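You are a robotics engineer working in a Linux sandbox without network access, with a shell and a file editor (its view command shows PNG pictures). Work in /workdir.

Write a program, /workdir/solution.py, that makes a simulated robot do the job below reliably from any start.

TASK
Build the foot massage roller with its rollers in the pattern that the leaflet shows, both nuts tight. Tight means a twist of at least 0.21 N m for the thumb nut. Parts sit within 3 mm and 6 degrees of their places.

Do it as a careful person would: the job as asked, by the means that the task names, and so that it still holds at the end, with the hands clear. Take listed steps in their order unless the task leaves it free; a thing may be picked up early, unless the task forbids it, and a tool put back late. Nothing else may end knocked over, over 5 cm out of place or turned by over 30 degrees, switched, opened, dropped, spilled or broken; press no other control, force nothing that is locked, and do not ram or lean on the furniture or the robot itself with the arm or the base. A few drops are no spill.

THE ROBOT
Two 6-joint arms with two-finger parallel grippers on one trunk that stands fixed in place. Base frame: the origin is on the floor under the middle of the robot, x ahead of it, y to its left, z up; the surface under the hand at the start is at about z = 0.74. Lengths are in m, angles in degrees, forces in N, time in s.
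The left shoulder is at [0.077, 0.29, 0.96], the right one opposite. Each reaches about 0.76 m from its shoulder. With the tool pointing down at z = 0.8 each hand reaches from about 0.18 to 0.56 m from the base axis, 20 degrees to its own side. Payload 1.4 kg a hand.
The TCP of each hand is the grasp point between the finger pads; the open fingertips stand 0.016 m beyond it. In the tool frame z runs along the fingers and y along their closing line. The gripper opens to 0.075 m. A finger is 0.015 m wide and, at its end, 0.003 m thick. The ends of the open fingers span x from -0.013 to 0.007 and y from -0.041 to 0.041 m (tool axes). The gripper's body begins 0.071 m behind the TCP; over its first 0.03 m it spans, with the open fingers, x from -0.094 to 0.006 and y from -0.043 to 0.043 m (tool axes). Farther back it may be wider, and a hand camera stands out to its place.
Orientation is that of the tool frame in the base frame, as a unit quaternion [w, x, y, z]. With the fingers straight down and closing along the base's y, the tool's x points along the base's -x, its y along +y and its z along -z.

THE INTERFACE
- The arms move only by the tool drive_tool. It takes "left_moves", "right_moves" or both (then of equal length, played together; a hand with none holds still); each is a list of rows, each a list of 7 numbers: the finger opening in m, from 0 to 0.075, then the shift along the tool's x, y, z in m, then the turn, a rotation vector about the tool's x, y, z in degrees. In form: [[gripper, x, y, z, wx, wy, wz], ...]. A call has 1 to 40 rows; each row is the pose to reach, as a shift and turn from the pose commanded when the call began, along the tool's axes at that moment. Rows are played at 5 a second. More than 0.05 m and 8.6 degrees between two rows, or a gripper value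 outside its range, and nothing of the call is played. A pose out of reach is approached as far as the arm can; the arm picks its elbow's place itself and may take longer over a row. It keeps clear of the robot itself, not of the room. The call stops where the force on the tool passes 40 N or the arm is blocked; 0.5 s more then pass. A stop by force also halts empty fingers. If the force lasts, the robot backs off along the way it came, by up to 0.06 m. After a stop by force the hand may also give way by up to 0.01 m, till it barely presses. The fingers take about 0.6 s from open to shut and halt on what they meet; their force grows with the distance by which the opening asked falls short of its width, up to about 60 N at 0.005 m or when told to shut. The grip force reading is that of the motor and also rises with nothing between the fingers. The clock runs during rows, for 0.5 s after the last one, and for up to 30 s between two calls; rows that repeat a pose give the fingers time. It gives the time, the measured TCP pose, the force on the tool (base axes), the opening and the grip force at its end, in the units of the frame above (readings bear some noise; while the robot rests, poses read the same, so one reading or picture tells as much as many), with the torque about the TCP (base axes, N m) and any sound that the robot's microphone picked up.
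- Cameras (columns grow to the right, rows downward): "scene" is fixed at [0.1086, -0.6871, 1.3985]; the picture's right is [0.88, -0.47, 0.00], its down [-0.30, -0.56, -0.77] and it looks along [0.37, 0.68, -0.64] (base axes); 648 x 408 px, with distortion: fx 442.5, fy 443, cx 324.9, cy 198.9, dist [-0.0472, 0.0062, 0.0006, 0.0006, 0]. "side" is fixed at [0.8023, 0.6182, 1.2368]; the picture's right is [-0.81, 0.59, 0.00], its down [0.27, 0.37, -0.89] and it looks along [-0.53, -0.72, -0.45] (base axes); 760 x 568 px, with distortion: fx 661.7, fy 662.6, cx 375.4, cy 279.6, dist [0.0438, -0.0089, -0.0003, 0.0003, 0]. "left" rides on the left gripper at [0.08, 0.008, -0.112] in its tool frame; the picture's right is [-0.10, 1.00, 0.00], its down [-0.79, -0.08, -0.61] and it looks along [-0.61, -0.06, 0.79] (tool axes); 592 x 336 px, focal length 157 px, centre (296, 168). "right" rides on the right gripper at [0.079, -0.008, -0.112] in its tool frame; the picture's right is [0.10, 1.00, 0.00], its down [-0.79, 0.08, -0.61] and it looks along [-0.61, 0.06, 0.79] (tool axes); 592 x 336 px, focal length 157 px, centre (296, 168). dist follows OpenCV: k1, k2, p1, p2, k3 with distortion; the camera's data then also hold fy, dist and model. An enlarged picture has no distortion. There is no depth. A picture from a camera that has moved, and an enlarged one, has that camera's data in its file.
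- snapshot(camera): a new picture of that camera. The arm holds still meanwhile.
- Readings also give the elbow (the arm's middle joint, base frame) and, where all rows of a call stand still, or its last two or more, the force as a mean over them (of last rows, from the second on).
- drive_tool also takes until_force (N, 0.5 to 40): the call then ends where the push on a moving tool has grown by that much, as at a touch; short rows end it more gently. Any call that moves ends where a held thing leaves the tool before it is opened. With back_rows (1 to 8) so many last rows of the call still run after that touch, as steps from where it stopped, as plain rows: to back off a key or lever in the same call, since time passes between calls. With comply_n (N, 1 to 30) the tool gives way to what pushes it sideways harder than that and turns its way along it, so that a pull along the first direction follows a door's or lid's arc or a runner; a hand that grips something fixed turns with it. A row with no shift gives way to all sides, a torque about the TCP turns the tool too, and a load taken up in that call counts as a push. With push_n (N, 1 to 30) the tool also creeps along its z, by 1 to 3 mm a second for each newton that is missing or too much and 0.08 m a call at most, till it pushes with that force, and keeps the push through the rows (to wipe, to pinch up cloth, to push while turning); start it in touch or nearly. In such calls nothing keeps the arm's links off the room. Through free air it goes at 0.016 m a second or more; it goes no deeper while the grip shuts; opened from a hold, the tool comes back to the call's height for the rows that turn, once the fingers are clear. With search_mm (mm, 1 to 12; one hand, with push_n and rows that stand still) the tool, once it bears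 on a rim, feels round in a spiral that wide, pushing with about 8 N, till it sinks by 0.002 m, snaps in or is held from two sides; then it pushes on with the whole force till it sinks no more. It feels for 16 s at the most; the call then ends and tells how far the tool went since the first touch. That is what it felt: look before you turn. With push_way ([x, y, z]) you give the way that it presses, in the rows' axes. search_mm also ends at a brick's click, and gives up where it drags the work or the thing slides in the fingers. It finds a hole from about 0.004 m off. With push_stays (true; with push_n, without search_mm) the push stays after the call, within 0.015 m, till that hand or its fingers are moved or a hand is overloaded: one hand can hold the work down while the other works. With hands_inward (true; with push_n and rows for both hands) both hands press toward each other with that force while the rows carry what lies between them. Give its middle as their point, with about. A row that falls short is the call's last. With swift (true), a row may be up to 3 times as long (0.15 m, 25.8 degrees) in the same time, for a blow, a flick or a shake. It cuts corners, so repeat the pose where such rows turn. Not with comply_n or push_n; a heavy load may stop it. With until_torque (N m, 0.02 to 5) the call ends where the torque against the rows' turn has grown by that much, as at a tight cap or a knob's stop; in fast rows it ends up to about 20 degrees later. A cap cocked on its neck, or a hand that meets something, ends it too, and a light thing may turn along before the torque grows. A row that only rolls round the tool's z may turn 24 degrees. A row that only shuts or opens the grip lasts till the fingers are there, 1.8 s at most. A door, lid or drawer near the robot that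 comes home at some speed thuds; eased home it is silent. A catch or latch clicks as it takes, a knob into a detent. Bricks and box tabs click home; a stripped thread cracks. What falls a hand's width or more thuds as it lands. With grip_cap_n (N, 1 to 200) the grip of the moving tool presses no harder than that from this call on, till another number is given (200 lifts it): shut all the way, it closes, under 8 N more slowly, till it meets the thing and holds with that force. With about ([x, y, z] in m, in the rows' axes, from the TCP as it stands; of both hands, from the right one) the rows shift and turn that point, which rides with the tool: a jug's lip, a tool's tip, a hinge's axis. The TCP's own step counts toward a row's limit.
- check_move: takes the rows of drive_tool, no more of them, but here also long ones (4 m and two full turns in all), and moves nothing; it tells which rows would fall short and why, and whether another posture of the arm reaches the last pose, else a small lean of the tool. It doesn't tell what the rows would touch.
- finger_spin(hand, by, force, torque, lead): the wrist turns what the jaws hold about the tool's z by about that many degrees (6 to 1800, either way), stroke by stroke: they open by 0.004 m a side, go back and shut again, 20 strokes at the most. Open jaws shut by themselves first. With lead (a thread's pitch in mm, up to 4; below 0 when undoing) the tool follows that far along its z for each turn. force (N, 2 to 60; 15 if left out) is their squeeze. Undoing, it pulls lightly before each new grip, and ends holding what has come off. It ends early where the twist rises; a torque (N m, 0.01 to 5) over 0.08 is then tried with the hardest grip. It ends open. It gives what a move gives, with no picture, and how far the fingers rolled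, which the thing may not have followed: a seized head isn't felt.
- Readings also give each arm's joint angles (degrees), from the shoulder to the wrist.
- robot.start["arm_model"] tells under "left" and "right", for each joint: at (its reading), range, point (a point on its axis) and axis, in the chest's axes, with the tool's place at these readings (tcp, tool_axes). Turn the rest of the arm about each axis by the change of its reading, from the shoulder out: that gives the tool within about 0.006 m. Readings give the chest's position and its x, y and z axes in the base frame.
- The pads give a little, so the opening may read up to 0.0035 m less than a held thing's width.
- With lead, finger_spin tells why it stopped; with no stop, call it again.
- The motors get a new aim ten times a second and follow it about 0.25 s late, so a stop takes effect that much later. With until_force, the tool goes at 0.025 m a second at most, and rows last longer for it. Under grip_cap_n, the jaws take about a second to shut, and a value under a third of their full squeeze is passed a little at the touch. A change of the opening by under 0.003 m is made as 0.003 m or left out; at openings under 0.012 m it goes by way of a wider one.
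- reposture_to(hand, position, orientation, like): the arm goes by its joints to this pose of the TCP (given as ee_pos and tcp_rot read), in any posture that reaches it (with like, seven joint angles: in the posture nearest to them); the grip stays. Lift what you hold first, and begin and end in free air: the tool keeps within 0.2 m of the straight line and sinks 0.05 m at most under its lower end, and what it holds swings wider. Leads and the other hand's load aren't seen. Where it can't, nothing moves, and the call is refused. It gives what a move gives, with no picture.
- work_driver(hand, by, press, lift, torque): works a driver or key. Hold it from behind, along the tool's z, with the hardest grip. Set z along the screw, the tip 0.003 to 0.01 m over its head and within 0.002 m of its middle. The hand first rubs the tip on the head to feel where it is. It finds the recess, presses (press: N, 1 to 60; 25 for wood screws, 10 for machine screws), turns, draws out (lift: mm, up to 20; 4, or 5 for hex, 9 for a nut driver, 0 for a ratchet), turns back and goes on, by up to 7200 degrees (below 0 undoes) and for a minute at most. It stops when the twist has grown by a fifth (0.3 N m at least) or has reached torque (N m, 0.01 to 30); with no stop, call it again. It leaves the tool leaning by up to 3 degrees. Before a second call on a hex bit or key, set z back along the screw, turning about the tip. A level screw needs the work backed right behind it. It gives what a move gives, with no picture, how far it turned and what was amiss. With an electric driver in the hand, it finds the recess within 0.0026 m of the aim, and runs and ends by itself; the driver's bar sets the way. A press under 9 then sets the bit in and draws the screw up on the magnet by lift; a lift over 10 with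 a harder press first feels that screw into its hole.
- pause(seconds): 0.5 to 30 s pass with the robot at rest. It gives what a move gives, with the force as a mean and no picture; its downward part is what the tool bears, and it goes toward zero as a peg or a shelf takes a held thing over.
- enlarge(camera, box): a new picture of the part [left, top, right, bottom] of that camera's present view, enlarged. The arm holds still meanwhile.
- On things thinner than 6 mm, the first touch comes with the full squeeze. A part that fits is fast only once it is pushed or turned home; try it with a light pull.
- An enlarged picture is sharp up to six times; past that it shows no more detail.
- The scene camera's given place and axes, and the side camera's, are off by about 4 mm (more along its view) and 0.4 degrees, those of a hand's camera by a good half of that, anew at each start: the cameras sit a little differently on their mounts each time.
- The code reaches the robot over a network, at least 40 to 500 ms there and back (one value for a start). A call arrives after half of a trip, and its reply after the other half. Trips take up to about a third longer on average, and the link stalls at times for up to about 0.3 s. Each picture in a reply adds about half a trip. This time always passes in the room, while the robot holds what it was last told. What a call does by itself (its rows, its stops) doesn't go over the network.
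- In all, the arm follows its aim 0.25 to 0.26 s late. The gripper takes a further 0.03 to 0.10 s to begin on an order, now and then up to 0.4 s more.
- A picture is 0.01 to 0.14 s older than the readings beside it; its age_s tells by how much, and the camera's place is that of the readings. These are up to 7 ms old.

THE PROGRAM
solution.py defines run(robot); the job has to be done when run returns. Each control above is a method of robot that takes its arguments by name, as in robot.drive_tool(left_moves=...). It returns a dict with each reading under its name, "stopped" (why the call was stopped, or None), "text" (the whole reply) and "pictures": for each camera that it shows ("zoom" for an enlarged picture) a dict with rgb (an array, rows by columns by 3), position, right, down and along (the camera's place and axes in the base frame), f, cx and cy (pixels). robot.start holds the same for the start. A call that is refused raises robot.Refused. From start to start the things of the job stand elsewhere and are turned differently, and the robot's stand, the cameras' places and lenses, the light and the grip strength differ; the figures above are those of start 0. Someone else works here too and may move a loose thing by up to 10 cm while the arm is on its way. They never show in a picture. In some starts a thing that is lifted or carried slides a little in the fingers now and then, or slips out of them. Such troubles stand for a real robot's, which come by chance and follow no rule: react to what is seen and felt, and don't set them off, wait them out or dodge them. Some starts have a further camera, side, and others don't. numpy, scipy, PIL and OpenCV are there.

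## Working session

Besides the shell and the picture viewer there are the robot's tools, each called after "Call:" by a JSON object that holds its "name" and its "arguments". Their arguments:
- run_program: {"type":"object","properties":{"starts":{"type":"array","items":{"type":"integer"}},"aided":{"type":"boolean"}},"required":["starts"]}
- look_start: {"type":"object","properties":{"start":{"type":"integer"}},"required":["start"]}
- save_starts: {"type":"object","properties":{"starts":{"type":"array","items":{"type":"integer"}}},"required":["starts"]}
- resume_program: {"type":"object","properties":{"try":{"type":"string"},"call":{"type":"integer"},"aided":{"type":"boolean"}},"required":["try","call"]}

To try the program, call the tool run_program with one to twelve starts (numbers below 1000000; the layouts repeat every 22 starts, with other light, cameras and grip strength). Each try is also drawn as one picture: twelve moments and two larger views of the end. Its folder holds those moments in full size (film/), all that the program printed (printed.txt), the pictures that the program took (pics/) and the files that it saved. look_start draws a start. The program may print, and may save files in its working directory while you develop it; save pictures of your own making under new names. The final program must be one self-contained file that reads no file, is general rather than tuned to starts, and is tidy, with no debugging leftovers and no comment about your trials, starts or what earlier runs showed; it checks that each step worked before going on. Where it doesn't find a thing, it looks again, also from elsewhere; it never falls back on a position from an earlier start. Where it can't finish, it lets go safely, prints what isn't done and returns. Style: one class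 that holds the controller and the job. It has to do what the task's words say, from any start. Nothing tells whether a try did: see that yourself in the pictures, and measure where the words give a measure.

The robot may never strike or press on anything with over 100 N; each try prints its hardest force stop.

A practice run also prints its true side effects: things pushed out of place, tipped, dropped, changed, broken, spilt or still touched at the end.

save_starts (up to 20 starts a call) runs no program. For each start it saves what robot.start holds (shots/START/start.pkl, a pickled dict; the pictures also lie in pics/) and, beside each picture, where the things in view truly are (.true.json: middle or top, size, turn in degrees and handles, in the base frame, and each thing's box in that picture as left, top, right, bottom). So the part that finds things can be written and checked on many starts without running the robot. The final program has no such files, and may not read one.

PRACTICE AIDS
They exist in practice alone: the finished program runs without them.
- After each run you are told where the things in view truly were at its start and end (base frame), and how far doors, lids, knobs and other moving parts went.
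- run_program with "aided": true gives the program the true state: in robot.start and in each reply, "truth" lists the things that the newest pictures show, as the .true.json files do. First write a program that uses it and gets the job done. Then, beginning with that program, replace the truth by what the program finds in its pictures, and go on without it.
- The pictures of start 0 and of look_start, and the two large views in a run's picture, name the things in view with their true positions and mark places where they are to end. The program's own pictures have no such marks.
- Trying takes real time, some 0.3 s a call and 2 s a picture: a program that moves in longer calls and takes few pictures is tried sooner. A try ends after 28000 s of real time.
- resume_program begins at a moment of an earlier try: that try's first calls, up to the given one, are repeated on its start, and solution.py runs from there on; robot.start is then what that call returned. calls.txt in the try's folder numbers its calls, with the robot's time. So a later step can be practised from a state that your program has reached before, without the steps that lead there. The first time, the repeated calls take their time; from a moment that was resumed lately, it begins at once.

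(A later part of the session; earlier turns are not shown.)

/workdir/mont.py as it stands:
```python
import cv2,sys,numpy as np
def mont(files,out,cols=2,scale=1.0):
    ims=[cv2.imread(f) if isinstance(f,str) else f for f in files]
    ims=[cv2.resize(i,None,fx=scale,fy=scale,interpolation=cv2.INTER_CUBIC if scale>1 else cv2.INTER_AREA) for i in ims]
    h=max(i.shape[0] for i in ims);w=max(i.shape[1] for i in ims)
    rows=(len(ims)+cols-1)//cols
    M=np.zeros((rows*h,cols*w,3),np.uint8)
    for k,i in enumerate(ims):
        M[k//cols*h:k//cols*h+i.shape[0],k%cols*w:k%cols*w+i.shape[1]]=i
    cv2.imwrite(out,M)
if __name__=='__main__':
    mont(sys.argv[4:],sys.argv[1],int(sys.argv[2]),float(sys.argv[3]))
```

View /workdir/tmp/m1.png

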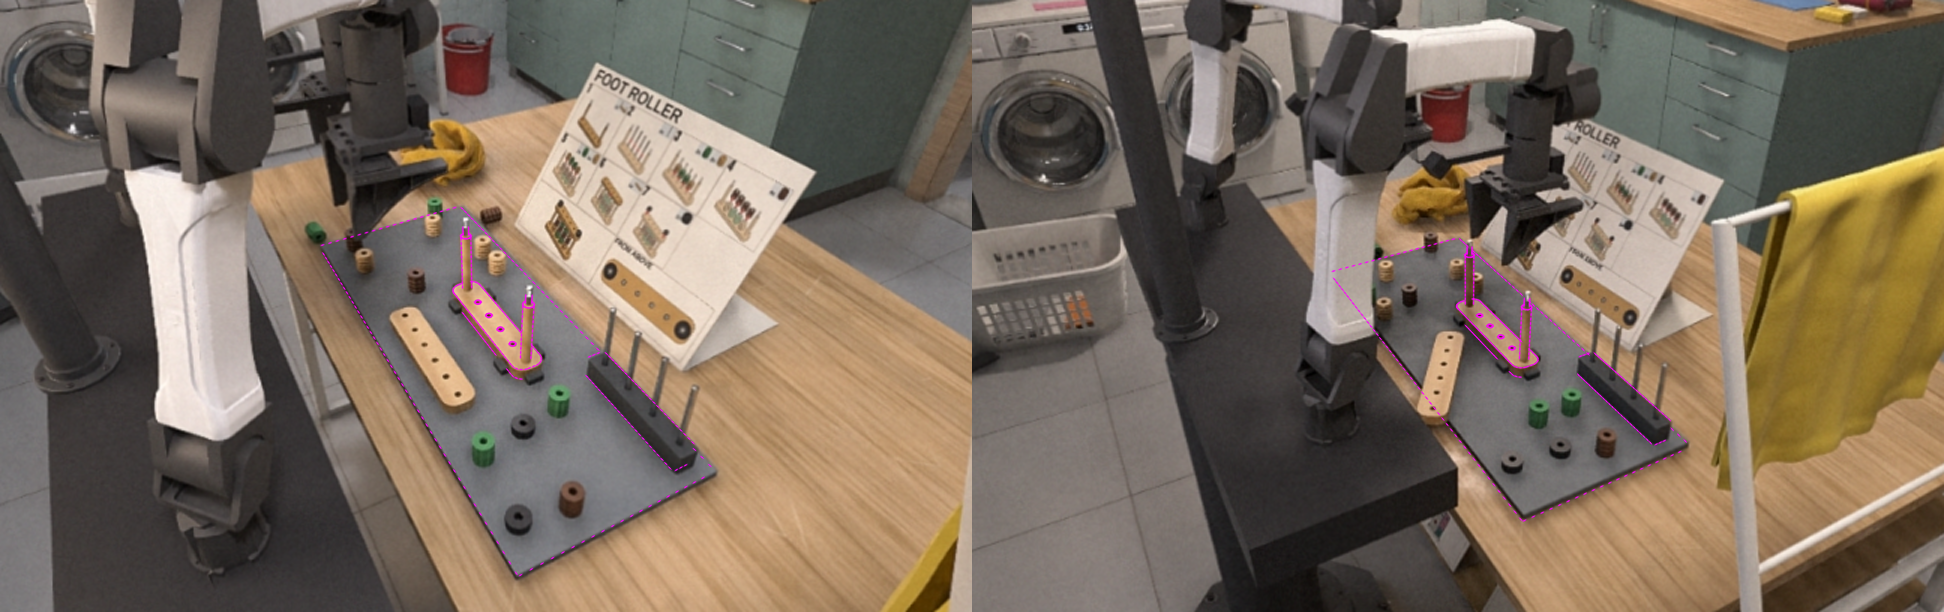

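```bash
cd /workdir && ls && cat build.sh && cat src/a_geometry.py
```

```text
build.sh
core.py
dev.py
dv.py
e1.py
e2.py
e3.py
lib.py
mont.py
pics
py
runs
shots
solution.py
src
start0
tmp
#!/bin/bash
cd /workdir; cat src/[a-z]_*.py > core.py
"""Builds the foot massage roller: axles, three layers of rollers, top rail and thumb nuts.

Every thing is a body of known shape whose outline is fitted to the pictures. The same fits
calibrate the cameras and the arms, whose readings are off by millimetres and degrees.
Lengths are in metres; angles are in radians unless they are called yaw, tilt or degrees.
"""
import itertools
import math
from functools import lru_cache
from types import SimpleNamespace as Record

import cv2
import numpy as np
from scipy.spatial import ConvexHull
from scipy.spatial.transform import Rotation

X, Y, Z = np.eye(3)

# ---------------------------------------------------------------------------- the kit

TABLE_Z = 0.740
BOARD_Z = 0.752
BASE_TOP = 0.770
SHOULDER_Z = 0.8675
STUD_TOP = 0.894
AXLE_SEATS = (0.051, 0.017, -0.017, -0.051)
STUD_SEATS = (0.086, -0.086)
RACK_SEATS = (0.072, 0.024, -0.024, -0.072)
ROLLERS = ("ribbed", "fluted", "knobbly")

# How the inside of an edge differs from its outside, as a direction in log colour.
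ANY, DARK, COOL = range(3)
TONES = np.array([[0, 0, 0], [-0.58, -0.58, -0.58], [-1.2, 0, 1.2]], np.float32)


def piece(half, corner=0.0, at=(0, 0, 0), rings=(), sides=(), rim=None, holes=(), bore=0.0):
    """An upright prism with rounded corners, and the edges by which it is recognised.

    rings: (height, radius, first degree, last degree, samples, tone), 0 degrees facing the eye.
    sides: (lowest, highest, radius, samples). rim: the tone of a flat piece's outline.
    """
    marks = [(h, r, a, 0, tone) for h, r, a0, a1, n, tone in rings for a in np.linspace(a0, a1, n)]
    marks += [(h, r, a, 1, ANY) for h0, h1, r, n in sides for h in np.linspace(h0, h1, n)
              for a in (-90, 90)]
    return Record(half=np.array(half), corner=corner, at=np.array(at, float),
                  marks=np.array(marks), rim=rim, holes=holes, bore=bore)


def turned(radius, half_length, **more):
    return piece((radius, radius, half_length), radius, **more)


SHAPES = {
    "ribbed": [turned(0.014, 0.016, sides=[(-0.0128, 0.0128, 0.0139, 5)], rings=[
        (0.016, 0.012, 135, 225, 6, ANY), (0.016, 0.012, -50, 50, 6, ANY),
        (0.015, 0.0044, 60, 300, 9, DARK), (-0.0136, 0.014, -60, 60, 7, ANY)])],
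    "fluted": [turned(0.014, 0.016, sides=[(-0.007, 0.007, 0.0138, 5)], rings=[
        (0.016, 0.0132, 105, 255, 7, ANY), (0.016, 0.0132, -60, 60, 6, ANY),
        (0.015, 0.0044, 60, 300, 9, DARK), (-0.016, 0.0132, -60, 60, 7, ANY)])],
    "knobbly": [turned(0.014, 0.016, sides=[(-0.012, 0.012, 0.0133, 4)], rings=[
        (0.016, 0.0126, 110, 250, 7, ANY), (0.016, 0.0126, -60, 60, 6, ANY),
        (0.015, 0.0044, 60, 300, 9, DARK), (-0.016, 0.0126, -50, 50, 7, ANY)])],
    "nut": [turned(0.015, 0.007, sides=[(-0.004, 0.004, 0.015, 3)], rings=[
        (0.007, 0.015, 105, 255, 9, ANY), (0.007, 0.015, -60, 60, 6, ANY),
        (0.006, 0.0043, 60, 300, 9, DARK), (-0.007, 0.015, -70, 70, 9, ANY)])],
    "axle": [turned(0.004, 0.062, sides=[(-0.057, 0.057, 0.004, 20)], rings=[
        (0.062, 0.0022, 140, 220, 4, ANY), (-0.0595, 0.004, 40, 65, 2, ANY),
        (-0.0595, 0.004, -65, -40, 2, ANY), (-0.062, 0.0022, -30, 30, 3, ANY)])],
    "rail": [piece((0.022, 0.102, 0.008), 0.016, rim=ANY, holes=AXLE_SEATS + STUD_SEATS,
                   bore=0.0045)],
    "frame": [piece((0.022, 0.102, 0.009), 0.016, (0, 0, -0.009), rim=ANY, holes=AXLE_SEATS,
                    bore=0.0041)]
    + [turned(0.007, 0.04875, at=(0, y, 0.04875), sides=[(-0.044, 0.044, 0.007, 12)],
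              rings=[(0.04875, 0.007, -130, 130, 9, ANY)]) for y in STUD_SEATS]
    + [turned(0.004, 0.01325, at=(0, y, 0.11075), sides=[(-0.01, 0.0, 0.004, 3)])
       for y in STUD_SEATS],
    "rack": [piece((0.014, 0.09, 0.015), 0.003, rim=DARK)],
    "board": [piece((0.1325, 0.33, 0.006), 0.001, (-0.0225, 0, -0.006), rim=COOL)]
    + [piece((0.006, 0.012, 0.006), at=(x, y, 0.006)) for x in (-0.0285, 0.0285)
       for y in (-0.068, 0.068)]
    + [piece((0.013, 0.006, 0.006), at=(0, y, 0.006)) for y in (-0.1085, 0.1085)],
    "plate": [piece((0.122, 0.43, 0.034))],
    "mast": [turned(0.04, 0.5)],
    "cloth": [turned(0.085, 0.025)],
    "leaflet": [piece((0.21, 0.15, 0.004))],
}


def body(kind, p, R=np.eye(3), cov=None):
    """A thing with its pose; cov is that pose's uncertainty, or None if fits may not move it."""
    return Record(kind=kind, p=np.array(p, float), R=np.array(R), cov=cov, support=0.0, seen=0)


# ---------------------------------------------------------------------------- rotations

def rot_x(a):
    c, s = math.cos(a), math.sin(a)
    return np.array([[1, 0, 0], [0, c, -s], [0, s, c]])


def rot_y(a):
    c, s = math.cos(a), math.sin(a)
    return np.array([[c, 0, s], [0, 1, 0], [-s, 0, c]])


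def rot_z(a):
    c, s = math.cos(a), math.sin(a)
    return np.array([[c, -s, 0], [s, c, 0], [0, 0, 1]])


def rotation(vector):
    return cv2.Rodrigues(np.array(vector, float))[0]


def rotvec(R):
    return Rotation.from_matrix(R).as_rotvec()


def norm(v):
    return np.linalg.norm(v, axis=-1)


def unit(v):
    return v / (norm(v)[..., None] + 1e-12)


def swing(a, b):
    """The least rotation that takes direction a to direction b."""
    axis = np.cross(a, b)
    return rotation(unit(axis) * math.atan2(norm(axis), np.dot(a, b)))


def difference(pose, other):
    """Shift and rotation vector that lead from other to pose."""
    return np.r_[pose[0] - other[0], rotvec(pose[1] @ other[1].T)]


def spread(shift, degrees, axes=np.eye(3)):
    """Covariance of a pose from its standard deviations along and about the given axes."""
    turn = np.kron(np.eye(2), axes)
    sigma = np.r_[np.ones(3) * shift, np.ones(3) * np.radians(degrees)]
    return turn @ np.diag(sigma ** 2 + 1e-12) @ turn.T


# ---------------------------------------------------------------------------- the arms

SIDE = {"left": 1.0, "right": -1.0}
TOOL_DOWN = np.diag([-1.0, 1.0, -1.0])
JOINT_LOW = np.radians([-148, -88, -88, -178, -88, -118])
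JOINT_HIGH = np.radians([148, 118, 85, -2, 88, 118])
LINKS = np.array([[0.02, 0, 0], [0, 0, 0.264], [0.245, 0, 0.06], [0, 0, -0.074], [0, 0, 0],
                  [-0.044, 0, -0.1663]])
JOINT_TURNS = (rot_z, rot_y, rot_y, rot_y, rot_x, rot_z)
JOINT_AXES = (2, 1, 1, 1, 0, 2)
LINK_WEIGHTS = np.array([0, 12, 9, 4.5, 3.5, 6])
MAX_GAP = 0.075


def attitude(yaw, tilt):
    """Tool axes with the fingers leaning ahead by tilt, toward yaw, closing level."""
    return rot_z(math.radians(yaw)) @ rot_y(-math.radians(tilt)) @ TOOL_DOWN


def arm_root(hand):
    return np.array([0.06, 0.3 * SIDE[hand], 0.96])


def chain(hand, joints):
    """Places of the six joints and the TCP, the joints' axes, and the tool's axes."""
    R, points, axes = np.eye(3), [arm_root(hand)], []
    for angle, turn, axis, link in zip(joints, JOINT_TURNS, JOINT_AXES, LINKS):
        R = R @ turn(angle)
        axes.append(R[:, axis])
        points.append(points[-1] + R @ link)
    return np.array(points), np.array(axes), R @ TOOL_DOWN


def forward(hand, joints):
    points, _, R = chain(hand, joints)
    return points[-1], R


def inverse(hand, p, R):
    """Joint angles for a tool pose; a pose too far away gives an elbow beyond its range."""
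    G = R @ TOOL_DOWN
    wrist = p - G @ LINKS[5] - arm_root(hand)
    base = math.atan2(wrist[1], wrist[0])
    M = rot_z(-base) @ G
    pitch = math.atan2(M[0, 2], M[2, 2])
    out = math.hypot(wrist[0], wrist[1]) - LINKS[0, 0] - LINKS[3, 2] * math.sin(pitch)
    up = wrist[2] - LINKS[3, 2] * math.cos(pitch)
    upper, fore = norm(LINKS[1:3])
    far = min(max(math.hypot(out, up), 0.05), upper + fore - 1e-6)
    shoulder = math.atan2(out, up) - math.acos((upper ** 2 + far ** 2 - fore ** 2) / (2 * upper * far))
    elbow = (math.pi / 2 + math.atan2(LINKS[2, 2], LINKS[2, 0])
             - math.acos((upper ** 2 + fore ** 2 - far ** 2) / (2 * upper * fore)))
    return np.array([base, shoulder, elbow, pitch - shoulder - elbow,
                     -math.asin(min(max(M[1, 2], -1), 1)), math.atan2(M[1, 0], M[1, 1])])


def joint_room(joints):
    """Degrees left to the nearest joint limit or to a stretched elbow."""
    stretched = joints[2] - math.radians(-58)
    return math.degrees(min((joints - JOINT_LOW).min(), (JOINT_HIGH - joints).min(), stretched))


def jacobian(hand, joints):
    points, axes, _ = chain(hand, joints)
    return np.r_[np.cross(axes, points[-1] - points[:-1]).T, axes.T]


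def gravity_load(hand, joints):
    points, axes, _ = chain(hand, joints)
    weights = np.triu(np.tile(LINK_WEIGHTS, (6, 1)))
    lever = weights @ ((points[:-1] + points[1:]) / 2) - weights.sum(1)[:, None] * points[:-1]
    return lever[:, 0] * axes[:, 1] - lever[:, 1] * axes[:, 0]


# An arm's errors: joint offsets, joint play, sag per load, root shift, camera shift and turn.
OFFSET, PLAY, SAG, ROOT, MOUNT, AIM = (slice(0, 6), slice(6, 12), slice(12, 18), slice(18, 21),
                                       slice(21, 24), slice(24, 27))
PLAY_SIGMA = np.radians([0.12, 0.05, 0.06, 0.08, 0.10, 0.08])
ERROR_SIGMA = np.r_[np.radians([0.8, 0.8, 0.8, 2.5, 2.5, 3.0]), PLAY_SIGMA,
                    np.radians([0.001, 0.06, 0.06, 0.5, 0.4, 0.3]), [0.008] * 3, [0.003] * 3,
                    np.radians([0.25] * 3)]


def joint_errors(hand, joints, errors):
    return errors[OFFSET] + errors[PLAY] + errors[SAG] * gravity_load(hand, joints)


def true_pose(hand, joints, errors):
    """Where the tool is when the joints read so."""
    p, R = forward(hand, joints + joint_errors(hand, joints, errors))
    return p + errors[ROOT], R


def joints_for(hand, pose, errors):
    """What the joints read when the tool is at this pose."""
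    joints = inverse(hand, pose[0] - errors[ROOT], pose[1])
    return joints - joint_errors(hand, joints - errors[OFFSET], errors)


# ---------------------------------------------------------------------------- solids

FACETS = 18
PRISM = np.array([[math.cos(a), math.sin(a), 0] for a in np.arange(16) * math.pi / 8] + [Z, -Z])

# Sections of a finger from its tip back: tool z, least tool x, thickness.
FINGER = ((0.016, -0.007, 0.003), (-0.015, -0.034, 0.007), (-0.032, -0.058, 0.013),
          (-0.056, -0.094, 0.022))
FINGER_FRONT = 0.007


def solids(bodies):
    """Each piece of the bodies as the planes (normal, offset) that bound it."""
    found = []
    for thing in bodies:
        normals = PRISM @ thing.R.T
        for part in SHAPES[thing.kind]:
            core = part.half - [part.corner, part.corner, 0]
            reach = np.abs(PRISM) @ core + part.corner * (PRISM[:, 2] == 0)
            found.append(np.c_[normals, -reach - normals @ (thing.p + thing.R @ part.at)])
    return np.array(found).reshape(-1, FACETS, 4)


def hull_planes(corners):
    planes = np.unique(ConvexHull(corners).equations.round(6), axis=0)
    return planes[np.arange(FACETS) % len(planes)]


def box_corners(*spans):
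    return np.array(list(itertools.product(*spans)))


@lru_cache(maxsize=None)
def gripper_shape(gap_mm):
    """The hand in tool axes: bounding planes of its convex pieces and points on their edges."""
    inner = gap_mm / 2000
    blocks = []
    for side, sections in itertools.product((-1, 1), zip(FINGER, FINGER[1:])):
        blocks.append(np.array([(x, side * y, z) for z, back, thick in sections
                                for x in (back, FINGER_FRONT) for y in (inner, inner + thick)]))
    wide = max(0.046, inner + 0.022)
    blocks.append(box_corners((-0.094, 0.007), (-wide, wide), (-0.07, -0.058)))
    blocks.append(box_corners((-0.094, 0.006), (-0.046, 0.046), (-0.1, -0.07)))
    blocks.append(box_corners((-0.08, -0.01), (-0.034, 0.034), (-0.2, -0.1)))
    blocks.append(box_corners((0.07, 0.104), (-0.02, 0.02), (-0.14, -0.105)))
    points = []
    for corners in blocks:
        for i, j in itertools.combinations(range(8), 2):
            if i ^ j != 7:
                step = 0.006 if corners[:, 2].min() > -0.04 and i ^ j in (1, 2, 4) else 0.014
                count = 2 + int(norm(corners[i] - corners[j]) / step)
                points.append(np.linspace(corners[i], corners[j], count))
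    return (np.array([hull_planes(corners) for corners in blocks]),
            np.unique(np.concatenate(points).round(4), axis=0))


def moved_planes(planes, pose):
    normals = planes[..., :3] @ pose[1].T
    return np.concatenate([normals, (planes[..., 3] - normals @ pose[0])[..., None]], axis=-1)


def arm_solids(hand, joints):
    """The links from the root to the wrist, generously."""
    points = chain(hand, joints)[0]
    cube = box_corners(*[(-0.05, 0.05)] * 3)
    ends = [points[0] - 0.08 * Z, *points[1:5]]
    return np.array([hull_planes(np.r_[a + cube, b + cube]) for a, b in zip(ends, ends[1:])])


def distances(points, planes):
    """Distance of each point from the nearest solid; below zero inside one."""
    if not len(planes):
        return np.ones(len(points))
    flat = planes.transpose(1, 0, 2).reshape(-1, 4).astype(np.float32)
    height = flat[:, :3] @ points.T.astype(np.float32) + flat[:, 3:]
    return height.reshape(FACETS, len(planes), -1).max(0).min(0)


def in_sight(eye, points, planes, graze=0.0012):
    """Which points can be seen from the eye past the solids."""
    clear = np.ones(len(points), bool)
    rays = (points - eye).T
    for solid in planes:
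        start = (solid[:, :3] @ eye + solid[:, 3] + graze)[:, None]
        if start.max() > 0:
            rate = solid[:, :3] @ rays
            crossing = -start / np.where(np.abs(rate) < 1e-9, 1e-9, rate)
            enter = np.where(rate <= -1e-9, crossing, 0).max(0)
            leave = np.where(rate > -1e-9, crossing, 1).min(0)
            clear &= enter >= np.minimum(leave, 1)
    return clear
```

```bash
cd /workdir && cat src/b_vision.py && cat dv.py && cat lib.py
```

```text
# ---------------------------------------------------------------------------- outlines

def round_outline(part, centres, axis, eye):
    """Edge samples of a turned piece, for one centre or for many."""
    to_eye = eye - centres
    height = (to_eye @ axis)[..., None]
    radial = to_eye - height * axis
    up = (np.where(height < 0, -1, 1) * axis)[..., None, :]
    front = unit(radial)[..., None, :]
    across = np.cross(up, front)
    h, r, degrees, on_side, tone = part.marks.T
    narrowing = np.arcsin(np.minimum(part.corner / (norm(radial) + 1e-9), 0.8))[..., None]
    angle = (np.radians(degrees) - narrowing * np.sin(np.radians(degrees)))[..., None]
    outward = np.cos(angle) * front + np.sin(angle) * across
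    tangent = np.where(on_side[:, None] > 0, up, np.cross(up, outward))
    points = centres[..., None, :] + h[:, None] * up + r[:, None] * outward
    return points, tangent, outward, tone.astype(int)


def flat_outline(part, centre, R, eye):
    """Edge samples of a flat piece: its rims and the holes in its upper face."""
    (a, b, c), r = part.half, part.corner
    step = max(0.007, b / 25)
    flat = [((s * a, y, 0), s * X) for s in (-1, 1) for y in np.arange(r - b + 0.003, b - r, step)]
    flat += [((x, s * b, 0), s * Y) for s in (-1, 1) for x in np.arange(r - a + 0.002, a - r, step)]
    for angle in np.radians(np.arange(11.25, 360, 22.5)) if r > 0.01 else ():
        out = rot_z(angle)[:, 0]
        flat.append((np.sign(out) * [a - r, b - r, 0] + r * out, out))
    points, outward = np.array(flat).transpose(1, 0, 2)
    facing = np.sum((R.T @ (eye - centre) - points) * outward, axis=1) > 0
    upper = ~facing | (part.rim == ANY)
    points = np.r_[points[upper] + c * Z, points[facing] - c * Z]
    outward = np.r_[outward[upper], outward[facing]]
    tone = np.full(len(points), part.rim)
    for y in part.holes:
        points = np.r_[points, y * Y + c * Z + part.bore * PRISM[:16:2]]
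        outward = np.r_[outward, PRISM[:16:2]]
        tone = np.r_[tone, [DARK] * 8]
    return centre + points @ R.T, np.cross(Z, outward) @ R.T, outward @ R.T, tone


def outline(thing, eye):
    """Points on a body's edges with their tangents, outward directions and tones."""
    found = []
    for part in SHAPES[thing.kind]:
        centre = thing.p + thing.R @ part.at
        if len(part.marks):
            found.append(round_outline(part, centre, thing.R[:, 2], eye))
        elif part.rim is not None:
            found.append(flat_outline(part, centre, thing.R, eye))
    return [np.concatenate(column) for column in zip(*found)]


# ---------------------------------------------------------------------------- pictures

def picture(data):
    """A camera's reply as a picture without distortion, with pixel centres at whole numbers."""
    rgb = np.ascontiguousarray(data["rgb"])
    f, centre = data["f"], np.array([data["cx"], data["cy"]]) - 0.5
    if np.any(data.get("dist", 0)):
        lens = np.array([[f, 0, centre[0]], [0, data["fy"], centre[1]], [0, 0, 1]])
        plain = np.array([[f, 0, centre[0]], [0, f, centre[1]], [0, 0, 1]])
        rgb = cv2.undistort(rgb, lens, np.array(data["dist"], float), None, plain)
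    return Record(rgb=rgb, f=f, centre=centre, size=np.array(rgb.shape[1::-1]), fields={})


def stated_pose(data):
    axes = np.c_[data["right"], data["down"], data["along"]]
    return np.array(data["position"], float), Rotation.from_matrix(axes).as_matrix()


def project(pic, local):
    """Pixels of points that are given in the camera's axes."""
    return pic.centre + pic.f * local[..., :2] / np.maximum(local[..., 2:], 1e-4)


def within(pic, pixels, margin=3):
    return np.all((pixels > margin) & (pixels < pic.size - 1 - margin), axis=-1)


def image_direction(local, direction):
    return unit(direction[..., :2] * local[..., 2:] - local[..., :2] * direction[..., 2:])


def look_up(image, pixels):
    at = np.clip(pixels + 0.5, 0, np.array(image.shape[1::-1]) - 1).astype(int)
    return image[at[..., 1], at[..., 0]]


def edge_field(pic, blur):
    """Per pixel, the doubled angle of the edge's normal, of length 1 on a distinct edge."""
    if blur not in pic.fields:
        tones = cv2.GaussianBlur(np.log(pic.rgb + np.float32(25)), (0, 0), blur)
        gx, gy = (cv2.Sobel(tones, cv2.CV_32F, *order, scale=blur / 8) for order in ((1, 0), (0, 1)))
        xx, xy, yy = (gx * gx).sum(2), (gx * gy).sum(2), (gy * gy).sum(2)
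        pic.fields[blur] = np.dstack([xx - yy, 2 * xy]) / (xx + yy + 0.06 ** 2)[..., None]
    return pic.fields[blur]


def agreement(pic, local, tangent, blur):
    """How well edge samples (camera axes) lie along the picture's edges, and which are in it."""
    pixels = project(pic, local)
    field = look_up(edge_field(pic, blur), pixels)
    t = image_direction(local, tangent)
    score = (field[..., 0] * (t[..., 1] ** 2 - t[..., 0] ** 2)
             - field[..., 1] * 2 * t[..., 0] * t[..., 1])
    inside = within(pic, pixels)
    return score * inside, inside


def blur_for(pic, distance, tolerance):
    """The blur at which edges that are off by the tolerance still count."""
    return float(2 ** np.clip(round(math.log2(0.6 * tolerance * pic.f / distance)), 0, 4))


def find_edges(pic, pixels, normals, tone, reach):
    """Offset along each normal to the likeliest edge within reach, and that edge's weight."""
    half = int(min(1.6 * reach.max(), 60)) + 3
    steps = np.arange(-half, half + 1)
    line = pixels[:, None] + steps[:, None] * normals[:, None]
    along = (normals[:, ::-1] * [1, -1])[:, None]
    profile = np.mean([cv2.remap(pic.rgb, (line + k * along).astype(np.float32), None,
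                                 cv2.INTER_LINEAR, borderMode=cv2.BORDER_REPLICATE)
                       for k in (-1.5, -0.5, 0.5, 1.5)], axis=0, dtype=np.float32)
    kernel = np.array([[-0.25, -0.5, 0, 0.5, 0.25]], np.float32)
    slope = norm(cv2.filter2D(profile, -1, kernel))
    contrast = cv2.filter2D(np.log(profile + 25), -1, -kernel)
    strength = np.where((tone == ANY)[:, None], norm(contrast),
                        np.einsum("nsc,nc->ns", contrast, TONES[tone]))[:, 1:-1]
    before, here, after = slope[:, :-2], slope[:, 1:-1], slope[:, 2:]
    offset = steps[1:-1] + 0.5 * (before - after) / np.minimum(before - 2 * here + after, -1e-6)
    far = np.abs(offset) / reach[:, None]
    peak = (here >= before) & (here > after) & (strength > 0.045) & (far < 1.6)
    merit = peak * np.sqrt(np.clip(strength, 0, 0.5)) * np.exp(-0.5 * np.minimum(far, 9) ** 2)
    rows, best = np.arange(len(pixels)), merit.argmax(1)
    weight = peak[rows, best] * np.clip(strength[rows, best] / 0.15, 0, 1)
    return offset[rows, best] * (weight > 0), weight


def edge_residuals(view, pic, samples, reach):
    """Distances from samples to the edges found, as (points, sideways directions, distances,
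    weights, noise), all in the room's axes and units."""
    points, tangent, outward, tone = samples
    local = (points - view.p) @ view.R
    keep = within(pic, project(pic, local))
    if not keep.any():
        return None
    local = local[keep]
    normals = image_direction(local, tangent[keep] @ view.R)[:, ::-1] * [1, -1]
    inward = np.sum(normals * image_direction(local, outward[keep] @ view.R), axis=1) < 0
    normals[inward] *= -1
    sideways = np.c_[normals, -np.sum(normals * local[:, :2], axis=1) / local[:, 2]]
    pixel = local[:, 2] / pic.f / norm(sideways)
    offset, weight = find_edges(pic, project(pic, local), normals, tone[keep],
                                np.maximum(reach / pixel, 1.2))
    return (points[keep], unit(sideways) @ view.R.T, offset * pixel, weight,
            np.hypot(0.35 * pixel, 0.00015))


def fit(views, things, scenery, reaches):
    """Moves the views and things that have a covariance till outlines and pictures agree.

    Their covariances shrink accordingly, and each thing learns how many of its edge samples
    were in sight (seen) and what share of them was found (support).
    """
    free = [item for item in (*views, *things) if item.cov is not None]
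    slot = {id(item): slice(6 * k, 6 * k + 6) for k, item in enumerate(free)}
    priors = [((item.p, item.R), np.linalg.inv(item.cov)) for item in free]
    for reach in reaches:
        planes = solids({id(item): item for item in (*things, *scenery)}.values())
        blocks = [(None, np.zeros((0, 6 * len(free))), *np.zeros((3, 0)))]
        for view, thing in itertools.product(views, things):
            samples = outline(thing, view.p)
            visible = in_sight(view.p, samples[0], np.r_[planes, view.blockers])
            for pic in view.pictures:
                found = edge_residuals(view, pic, [column[visible] for column in samples], reach)
                if found:
                    points, sideways, *rest = found
                    rows = np.zeros((len(points), 6 * len(free)))
                    for item, sign in ((thing, 1), (view, -1)):
                        if item.cov is not None:
                            rows[:, slot[id(item)]] = sign * np.c_[
                                sideways, np.cross(points - item.p, sideways)]
                    blocks.append((thing, rows, *rest))
        rows, miss, weight, noise = (np.concatenate(column) for column in list(zip(*blocks))[1:])
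        belief, pull = np.zeros((6 * len(free),) * 2), np.zeros(6 * len(free))
        for item, (pose, certainty) in zip(free, priors):
            belief[slot[id(item)], slot[id(item)]] = certainty
            pull[slot[id(item)]] = certainty @ difference(pose, (item.p, item.R))
        step = np.zeros(6 * len(free))
        for width in reach * np.array([1, 0.5, 0.25, 0.12, 0.12]):
            outlier = ((miss - rows @ step) / np.hypot(width, 1.5 * noise)) ** 2
            weighted = rows.T * (weight / (1 + outlier) ** 2 / (2 * noise) ** 2)
            certainty = belief + weighted @ rows
            step = np.linalg.solve(certainty, pull + weighted @ miss)
        for item in free:
            change = step[slot[id(item)]]
            item.p, item.R = item.p + change[:3], rotation(change[3:]) @ item.R
    covariance = np.linalg.inv(certainty)
    for item in free:
        item.cov = covariance[slot[id(item)], slot[id(item)]]
    for thing in things:
        hits = [(weight > 0) & (np.abs(miss - rows @ step) < 0.0003 + 2 * noise)
                for owner, rows, miss, weight, noise in blocks if owner is thing]
        thing.seen = sum(map(len, hits))
        thing.support = sum(map(np.sum, hits)) / max(thing.seen, 1)


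def visible_outline(view, things, scenery):
    points, tangent = (np.concatenate(column) for column in
                       list(zip(*[outline(thing, view.p) for thing in things]))[:2])
    keep = in_sight(view.p, points, np.r_[solids([*things, *scenery]), view.blockers])
    return points[keep], tangent[keep]


def grid(*spans, step):
    """All combinations of offsets within plus and minus each span."""
    return box_corners(*[np.arange(-int(span / step), int(span / step) + 1) * step for span in spans])


def seek(views, things, scenery, shifts, turns, tolerance):
    """Shifts and turns the things together, about the first, to where they match best."""
    pivot = things[0].p
    total, count = np.zeros((2, len(turns), len(shifts)))
    for view in views:
        points, tangent = visible_outline(view, things, scenery)
        stride = 1 + len(points) // 150
        for (k, turn), pic in itertools.product(enumerate(turns), view.pictures):
            local = ((points[::stride] - pivot) @ turn.T + pivot - view.p) @ view.R
            score, inside = agreement(pic, local + (shifts @ view.R)[:, None],
                                      tangent[::stride] @ turn.T @ view.R,
                                      blur_for(pic, norm(pivot - view.p), tolerance))
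            total[k] += score.sum(1)
            count[k] += inside.sum(1)
    merit = total / np.maximum(count, 0.7 * count.max() + 1)
    k, best = np.unravel_index(merit.argmax(), merit.shape)
    for thing in things:
        thing.p, thing.R = pivot + turns[k] @ (thing.p - pivot) + shifts[best], turns[k] @ thing.R
    return merit[k, best]


def best_view_turn(view, things, pivot, span, step):
    """The turn of a view about the pivot, within span, that matches the things best."""
    points, tangent = (column[::2] for column in visible_outline(view, things, []))
    turns = Rotation.from_rotvec(grid(span, span, span, step=step)).as_matrix()
    pic = view.pictures[0]
    score, _ = agreement(pic, ((points - pivot) @ turns + pivot - view.p) @ view.R,
                         tangent @ turns @ view.R, blur_for(pic, 1, 1.5 * step))
    return turns[score.sum(1).argmax()]

from core import *
import pickle,json,time,sys
from mont import mont
np.set_printoptions(precision=2,suppress=True,linewidth=200)
def load(run): return pickle.load(open(f'runs/{run}/log.pkl','rb'))
def data(p):
    p=dict(p);p['rgb']=cv2.imdecode(p['png'],1)[...,::-1];return p
def mkview(d,cov=None):
    p,R=stated_pose(d);return Record(p=p,R=R,cov=cov,pictures=[picture(d)],blockers=np.zeros((0,18,4)))
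def draw(view,things,scenery=(),k=0,s=1):
    pic=view.pictures[k];im=cv2.resize(pic.rgb[...,::-1],None,fx=s,fy=s,interpolation=cv2.INTER_CUBIC)
    if not things: return im
    P,T=visible_outline(view,things,scenery);l=(P-view.p)@view.R;u=project(pic,l);t=image_direction(l,T@view.R)
    for a,b,ok in zip((u+.5)*s-.5,t,within(pic,u)):
        if ok: cv2.line(im,tuple(((a-b*1.5)*16).astype(int)),tuple(((a+b*1.5)*16).astype(int)),(255,0,255),1,cv2.LINE_AA,4)
    return im
def truth(s):
    return json.load(open(f'shots/{s%22}/pics/000_scene.true.json'))['things']
def truth(s):
    import glob
    T={}
    for f in sorted(glob.glob(f'shots/{s%22}/pics/*.true.json')):
        for t in json.load(open(f))['things']: T[(t['name'],tuple(t['centre']))]=t
    return list(T.values())
def origin(s):
    ax=[t['centre'] for t in truth(s) if 'axle' in t['name']]
    return np.array([ax[0][0]-.08,max(a[1] for a in ax)+.15,0])
def fixture(o):
    return [body('frame',o+BASE_TOP*Z),body('board',o+BOARD_Z*Z),body('rack',o+[.08,-.222,BOARD_Z+.015])]
import math, pickle, time
import cv2
import numpy as np
from scipy.spatial.transform import Rotation

SIDE = {"left": 1.0, "right": -1.0}
FLIP = np.diag([-1.0, 1.0, -1.0])
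LOW = np.radians([-148, -88, -88, -178, -88, -118])
HIGH = np.radians([148, 118, 85, -2, 88, 118])

def rx(a):
    c, s = math.cos(a), math.sin(a)
    return np.array([[1, 0, 0], [0, c, -s], [0, s, c]])
def ry(a):
    c, s = math.cos(a), math.sin(a)
    return np.array([[c, 0, s], [0, 1, 0], [-s, 0, c]])
def rz(a):
    c, s = math.cos(a), math.sin(a)
    return np.array([[c, -s, 0], [s, c, 0], [0, 0, 1]])
def exp(v): return Rotation.from_rotvec(v).as_matrix()
def log(R): return Rotation.from_matrix(R).as_rotvec()
def attitude(yaw, tilt):
    return rz(math.radians(yaw)) @ ry(-math.radians(tilt)) @ FLIP
def fk(hand, a):
    R = rz(a[0]); p = np.array([0.06, 0.3 * SIDE[hand], 0.96]) + R @ [0.02, 0, 0]
    R = R @ ry(a[1]); p = p + R @ [0, 0, 0.264]
    R = R @ ry(a[2]); p = p + R @ [0.245, 0, 0.06]
    R = R @ ry(a[3]); p = p + R @ [0, 0, -0.074]
    R = R @ rx(a[4]) @ rz(a[5]); p = p + R @ [-0.044, 0, -0.1663]
    return p, R @ FLIP
def ik(hand, p, R):
    G = R @ FLIP
    w = p - G @ [-0.044, 0, -0.1663] - [0.06, 0.3 * SIDE[hand], 0.96]
    a0 = math.atan2(w[1], w[0])
    M = rz(-a0) @ G
    pitch = math.atan2(M[0, 2], M[2, 2])
    a4 = -math.asin(max(-1, min(1, M[1, 2])))
    a5 = math.atan2(M[1, 0], M[1, 1])
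    r = math.hypot(w[0], w[1]) - 0.02 + 0.074 * math.sin(pitch)
    h = w[2] + 0.074 * math.cos(pitch)
    d = math.hypot(r, h); l1 = 0.264; l2 = math.hypot(0.245, 0.06)
    if d >= l1 + l2 or d < 0.05: return None
    a1 = math.atan2(r, h) - math.acos((l1 * l1 + d * d - l2 * l2) / (2 * l1 * d))
    a2 = math.pi / 2 - math.acos((l1 * l1 + l2 * l2 - d * d) / (2 * l1 * l2)) + math.atan2(0.06, 0.245)
    return np.array([a0, a1, a2, pitch - a1 - a2, a4, a5])
def joints(hand, q):
    s = SIDE[hand]
    return np.radians([-s * q[0], q[1], q[3] - 90, q[4] - 90, s * (q[5] - 90), s * q[6]])
def read(r, hand):
    return np.array(r[hand + "_ee_pos"]), Rotation.from_quat(r[hand + "_tcp_rot"], scalar_first=True).as_matrix()

class Ctl:
    def __init__(s, robot):
        s.robot = robot; s.r = robot.start; s.log = []
        s.cmd = {h: read(s.r, h) for h in SIDE}
        s.gap = {h: 0.075 for h in SIDE}
        s.n = 0
    def call(s, name, **k):
        t=time.time()
        r = getattr(s.robot, name)(**k); s.n += 1
        if 'time_s' in r: s.r = r
        s.log.append(dict(n=s.n, name=name, k=k, dt=time.time()-t, r={a: b for a, b in r.items() if a != 'pictures'}, cmd=dict(s.cmd),last={a: b for a, b in s.r.items() if a not in('pictures','truth','scene','side','left','right')}))
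        for c,p in r.get('pictures',{}).items():
            q=dict(p); q['png']=cv2.imencode('.png',q.pop('rgb')[...,::-1])[1]; s.log[-1]['pic']=q
        return r
    def rows(s, hand, poses):
        p0, R0 = s.cmd[hand]
        return [[g] + list(R0.T @ (p - p0)) + list(np.degrees(log(R0.T @ R))) for p, R, g in poses]
    def play(s, hand, poses, **k):
        for i in range(0, len(poses), 40):
            ch = poses[i:i + 40]
            rows = s.rows(hand, ch)
            s.cmd[hand] = ch[-1][:2]; s.gap[hand] = ch[-1][2]
            r = s.call('drive_tool', **{hand + '_moves': [[float(x) for x in row] for row in rows]}, **k)
            if r['stopped']: print('STOP', r['stopped']); break
        return r
    def line(s, hand, p, R, gap=None, step=0.03, turn=7, hold=0, **k):
        p0, R0 = s.cmd[hand]; p = np.array(p, float)
        gap = s.gap[hand] if gap is None else gap
        w = log(R0.T @ R)
        n = max(1, math.ceil(max(np.linalg.norm(p - p0) / step, np.degrees(np.linalg.norm(w)) / turn)))
        poses = [(p0 + (p - p0) * i / n, R0 @ exp(w * i / n), gap) for i in range(1, n + 1)]
        return s.play(hand, poses + poses[-1:] * hold, **k)
    def save(s):
        pickle.dump(s.log, open('log.pkl', 'wb'))

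def jac(hand, a):
    p0, R0 = fk(hand, a)
    J = np.zeros((6, 6))
    for j in range(6):
        p, R = fk(hand, a + 1e-5 * np.eye(6)[j])
        J[:, j] = np.r_[p - p0, log(R @ R0.T)] / 1e-5
    return J
```

View /workdir/start0/pics/000_scene.png

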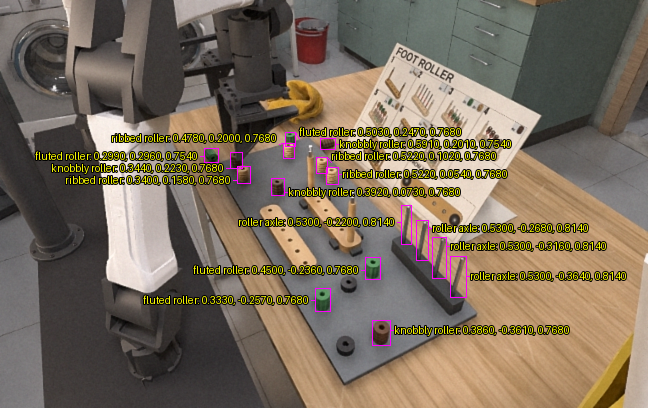

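```bash
cd /workdir && ./py mont.py tmp/m0.png 2 1 start0/pics/000_side.png start0/pics/000_left.png start0/pics/000_right.png; ls tmp | head -100; cat e3.py; cat shots/0/pics/000_scene.true.json | head -c 1200
```

```text
a.py
b.py
ba.py
ba2.py
ba_005_start0.pkl
ba_005_start3.pkl
c.py
fit.py
fit2.py
k.py
m0.png
m1.png
m2.png
F=np.radians([.25,.9,.6,.55,.55,.45])
def run(robot):
    t0=time.time()
    c=Ctl(robot)
    rng=np.random.default_rng(1)
    c.line('left',[.38,.12,1.06],attitude(-85,50),hold=2)
    for yaw in (0,-50):
        c.line('right',[.38,-.03,.95],attitude(yaw,15),hold=2)
        c.call('enlarge',camera='left',box=[222,40,370,170])
    c.line('left',[.25,.45,1.03],attitude(0,0))
    h='right'
    def go(As):
        c.play(h,[(*fk(h,a),.075) for a in As])
        return ik(h,*read(c.r,h))
    S={'none':[0,0],
       'fast2':[2,-1.8,1.6,-1.4,1.2,-1,.8,-.5,0],
       'fast3':[3,-2.7,2.4,-2.1,1.8,-1.5,1.2,-.9,0],
       'fast4':[3.5,-2.8,2.1,-1.5,1.0,0],
       'long':[(-1)**k*(3-k*.15) for k in range(16)]+[0],
       'slow':[2,2,-1.7,-1.7,1.4,1.4,-1.15,-1.15,.95,.95,-.75,-.75,0]}
    for name,seq in S.items():
        sg=np.array([1,1,-1,1,-1,-1])
        E=[];D=[]
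        for k in range(8):
            p=np.array([.42,-.1,.95])+rng.uniform(-.03,.03,3);R=attitude(rng.uniform(15,35),rng.uniform(20,30))
            c.line(h,p,R);a=ik(h,p,R)
            b=go([a+s*F*sg for s in seq])
            E.append(np.degrees(b-a));D.append((read(c.r,h)[0]-p)*1e3)
        print(name,np.mean(E,0).round(2),np.std(E,0).round(2),np.mean(D,0).round(1),np.std(D,0).round(1))
    print(time.time()-t0)
    c.save()
{"time_s": 0.0, "things": [{"name": "roller axle", "centre": [0.53, -0.22, 0.814], "size": [0.008, 0.008, 0.124], "yaw": -90.0, "tilt": 0, "foot_top_z": [0.752, 0.876], "box": [401, 205, 411, 244]}, {"name": "roller axle", "centre": [0.53, -0.268, 0.814], "size": [0.008, 0.008, 0.124], "yaw": -90.0, "tilt": 0, "foot_top_z": [0.752, 0.876], "box": [416, 220, 428, 260]}, {"name": "roller axle", "centre": [0.53, -0.316, 0.814], "size": [0.008, 0.008, 0.124], "yaw": -90.0, "tilt": 0, "foot_top_z": [0.752, 0.876], "box": [432, 237, 446, 278]}, {"name": "roller axle", "centre": [0.53, -0.364, 0.814], "size": [0.008, 0.008, 0.124], "yaw": -90.0, "tilt": 0, "foot_top_z": [0.752, 0.876], "box": [450, 256, 466, 297]}, {"name": "ribbed roller", "centre": [0.478, 0.2, 0.768], "size": [0.028, 0.028, 0.032], "yaw": 120.0, "tilt": 0, "foot_top_z": [0.752, 0.784], "box": [283, 143, 294, 158]}, {"name": "fluted roller", "centre": [0.299, 0.296, 0.754], "size": [0.028, 0.028, 0.032], "yaw": -176.0, "tilt": 90, "foot_top_z": [0.736, 0.771], "box": [204, 148, 218, 162]}, {"name": "fluted roller", "centre": [0.333, -0.257, 0.768], "size": [0.028, 0.028, 0.032], "yaw": 62.0, "tilt": 0, "foot_top_z": [0.
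```

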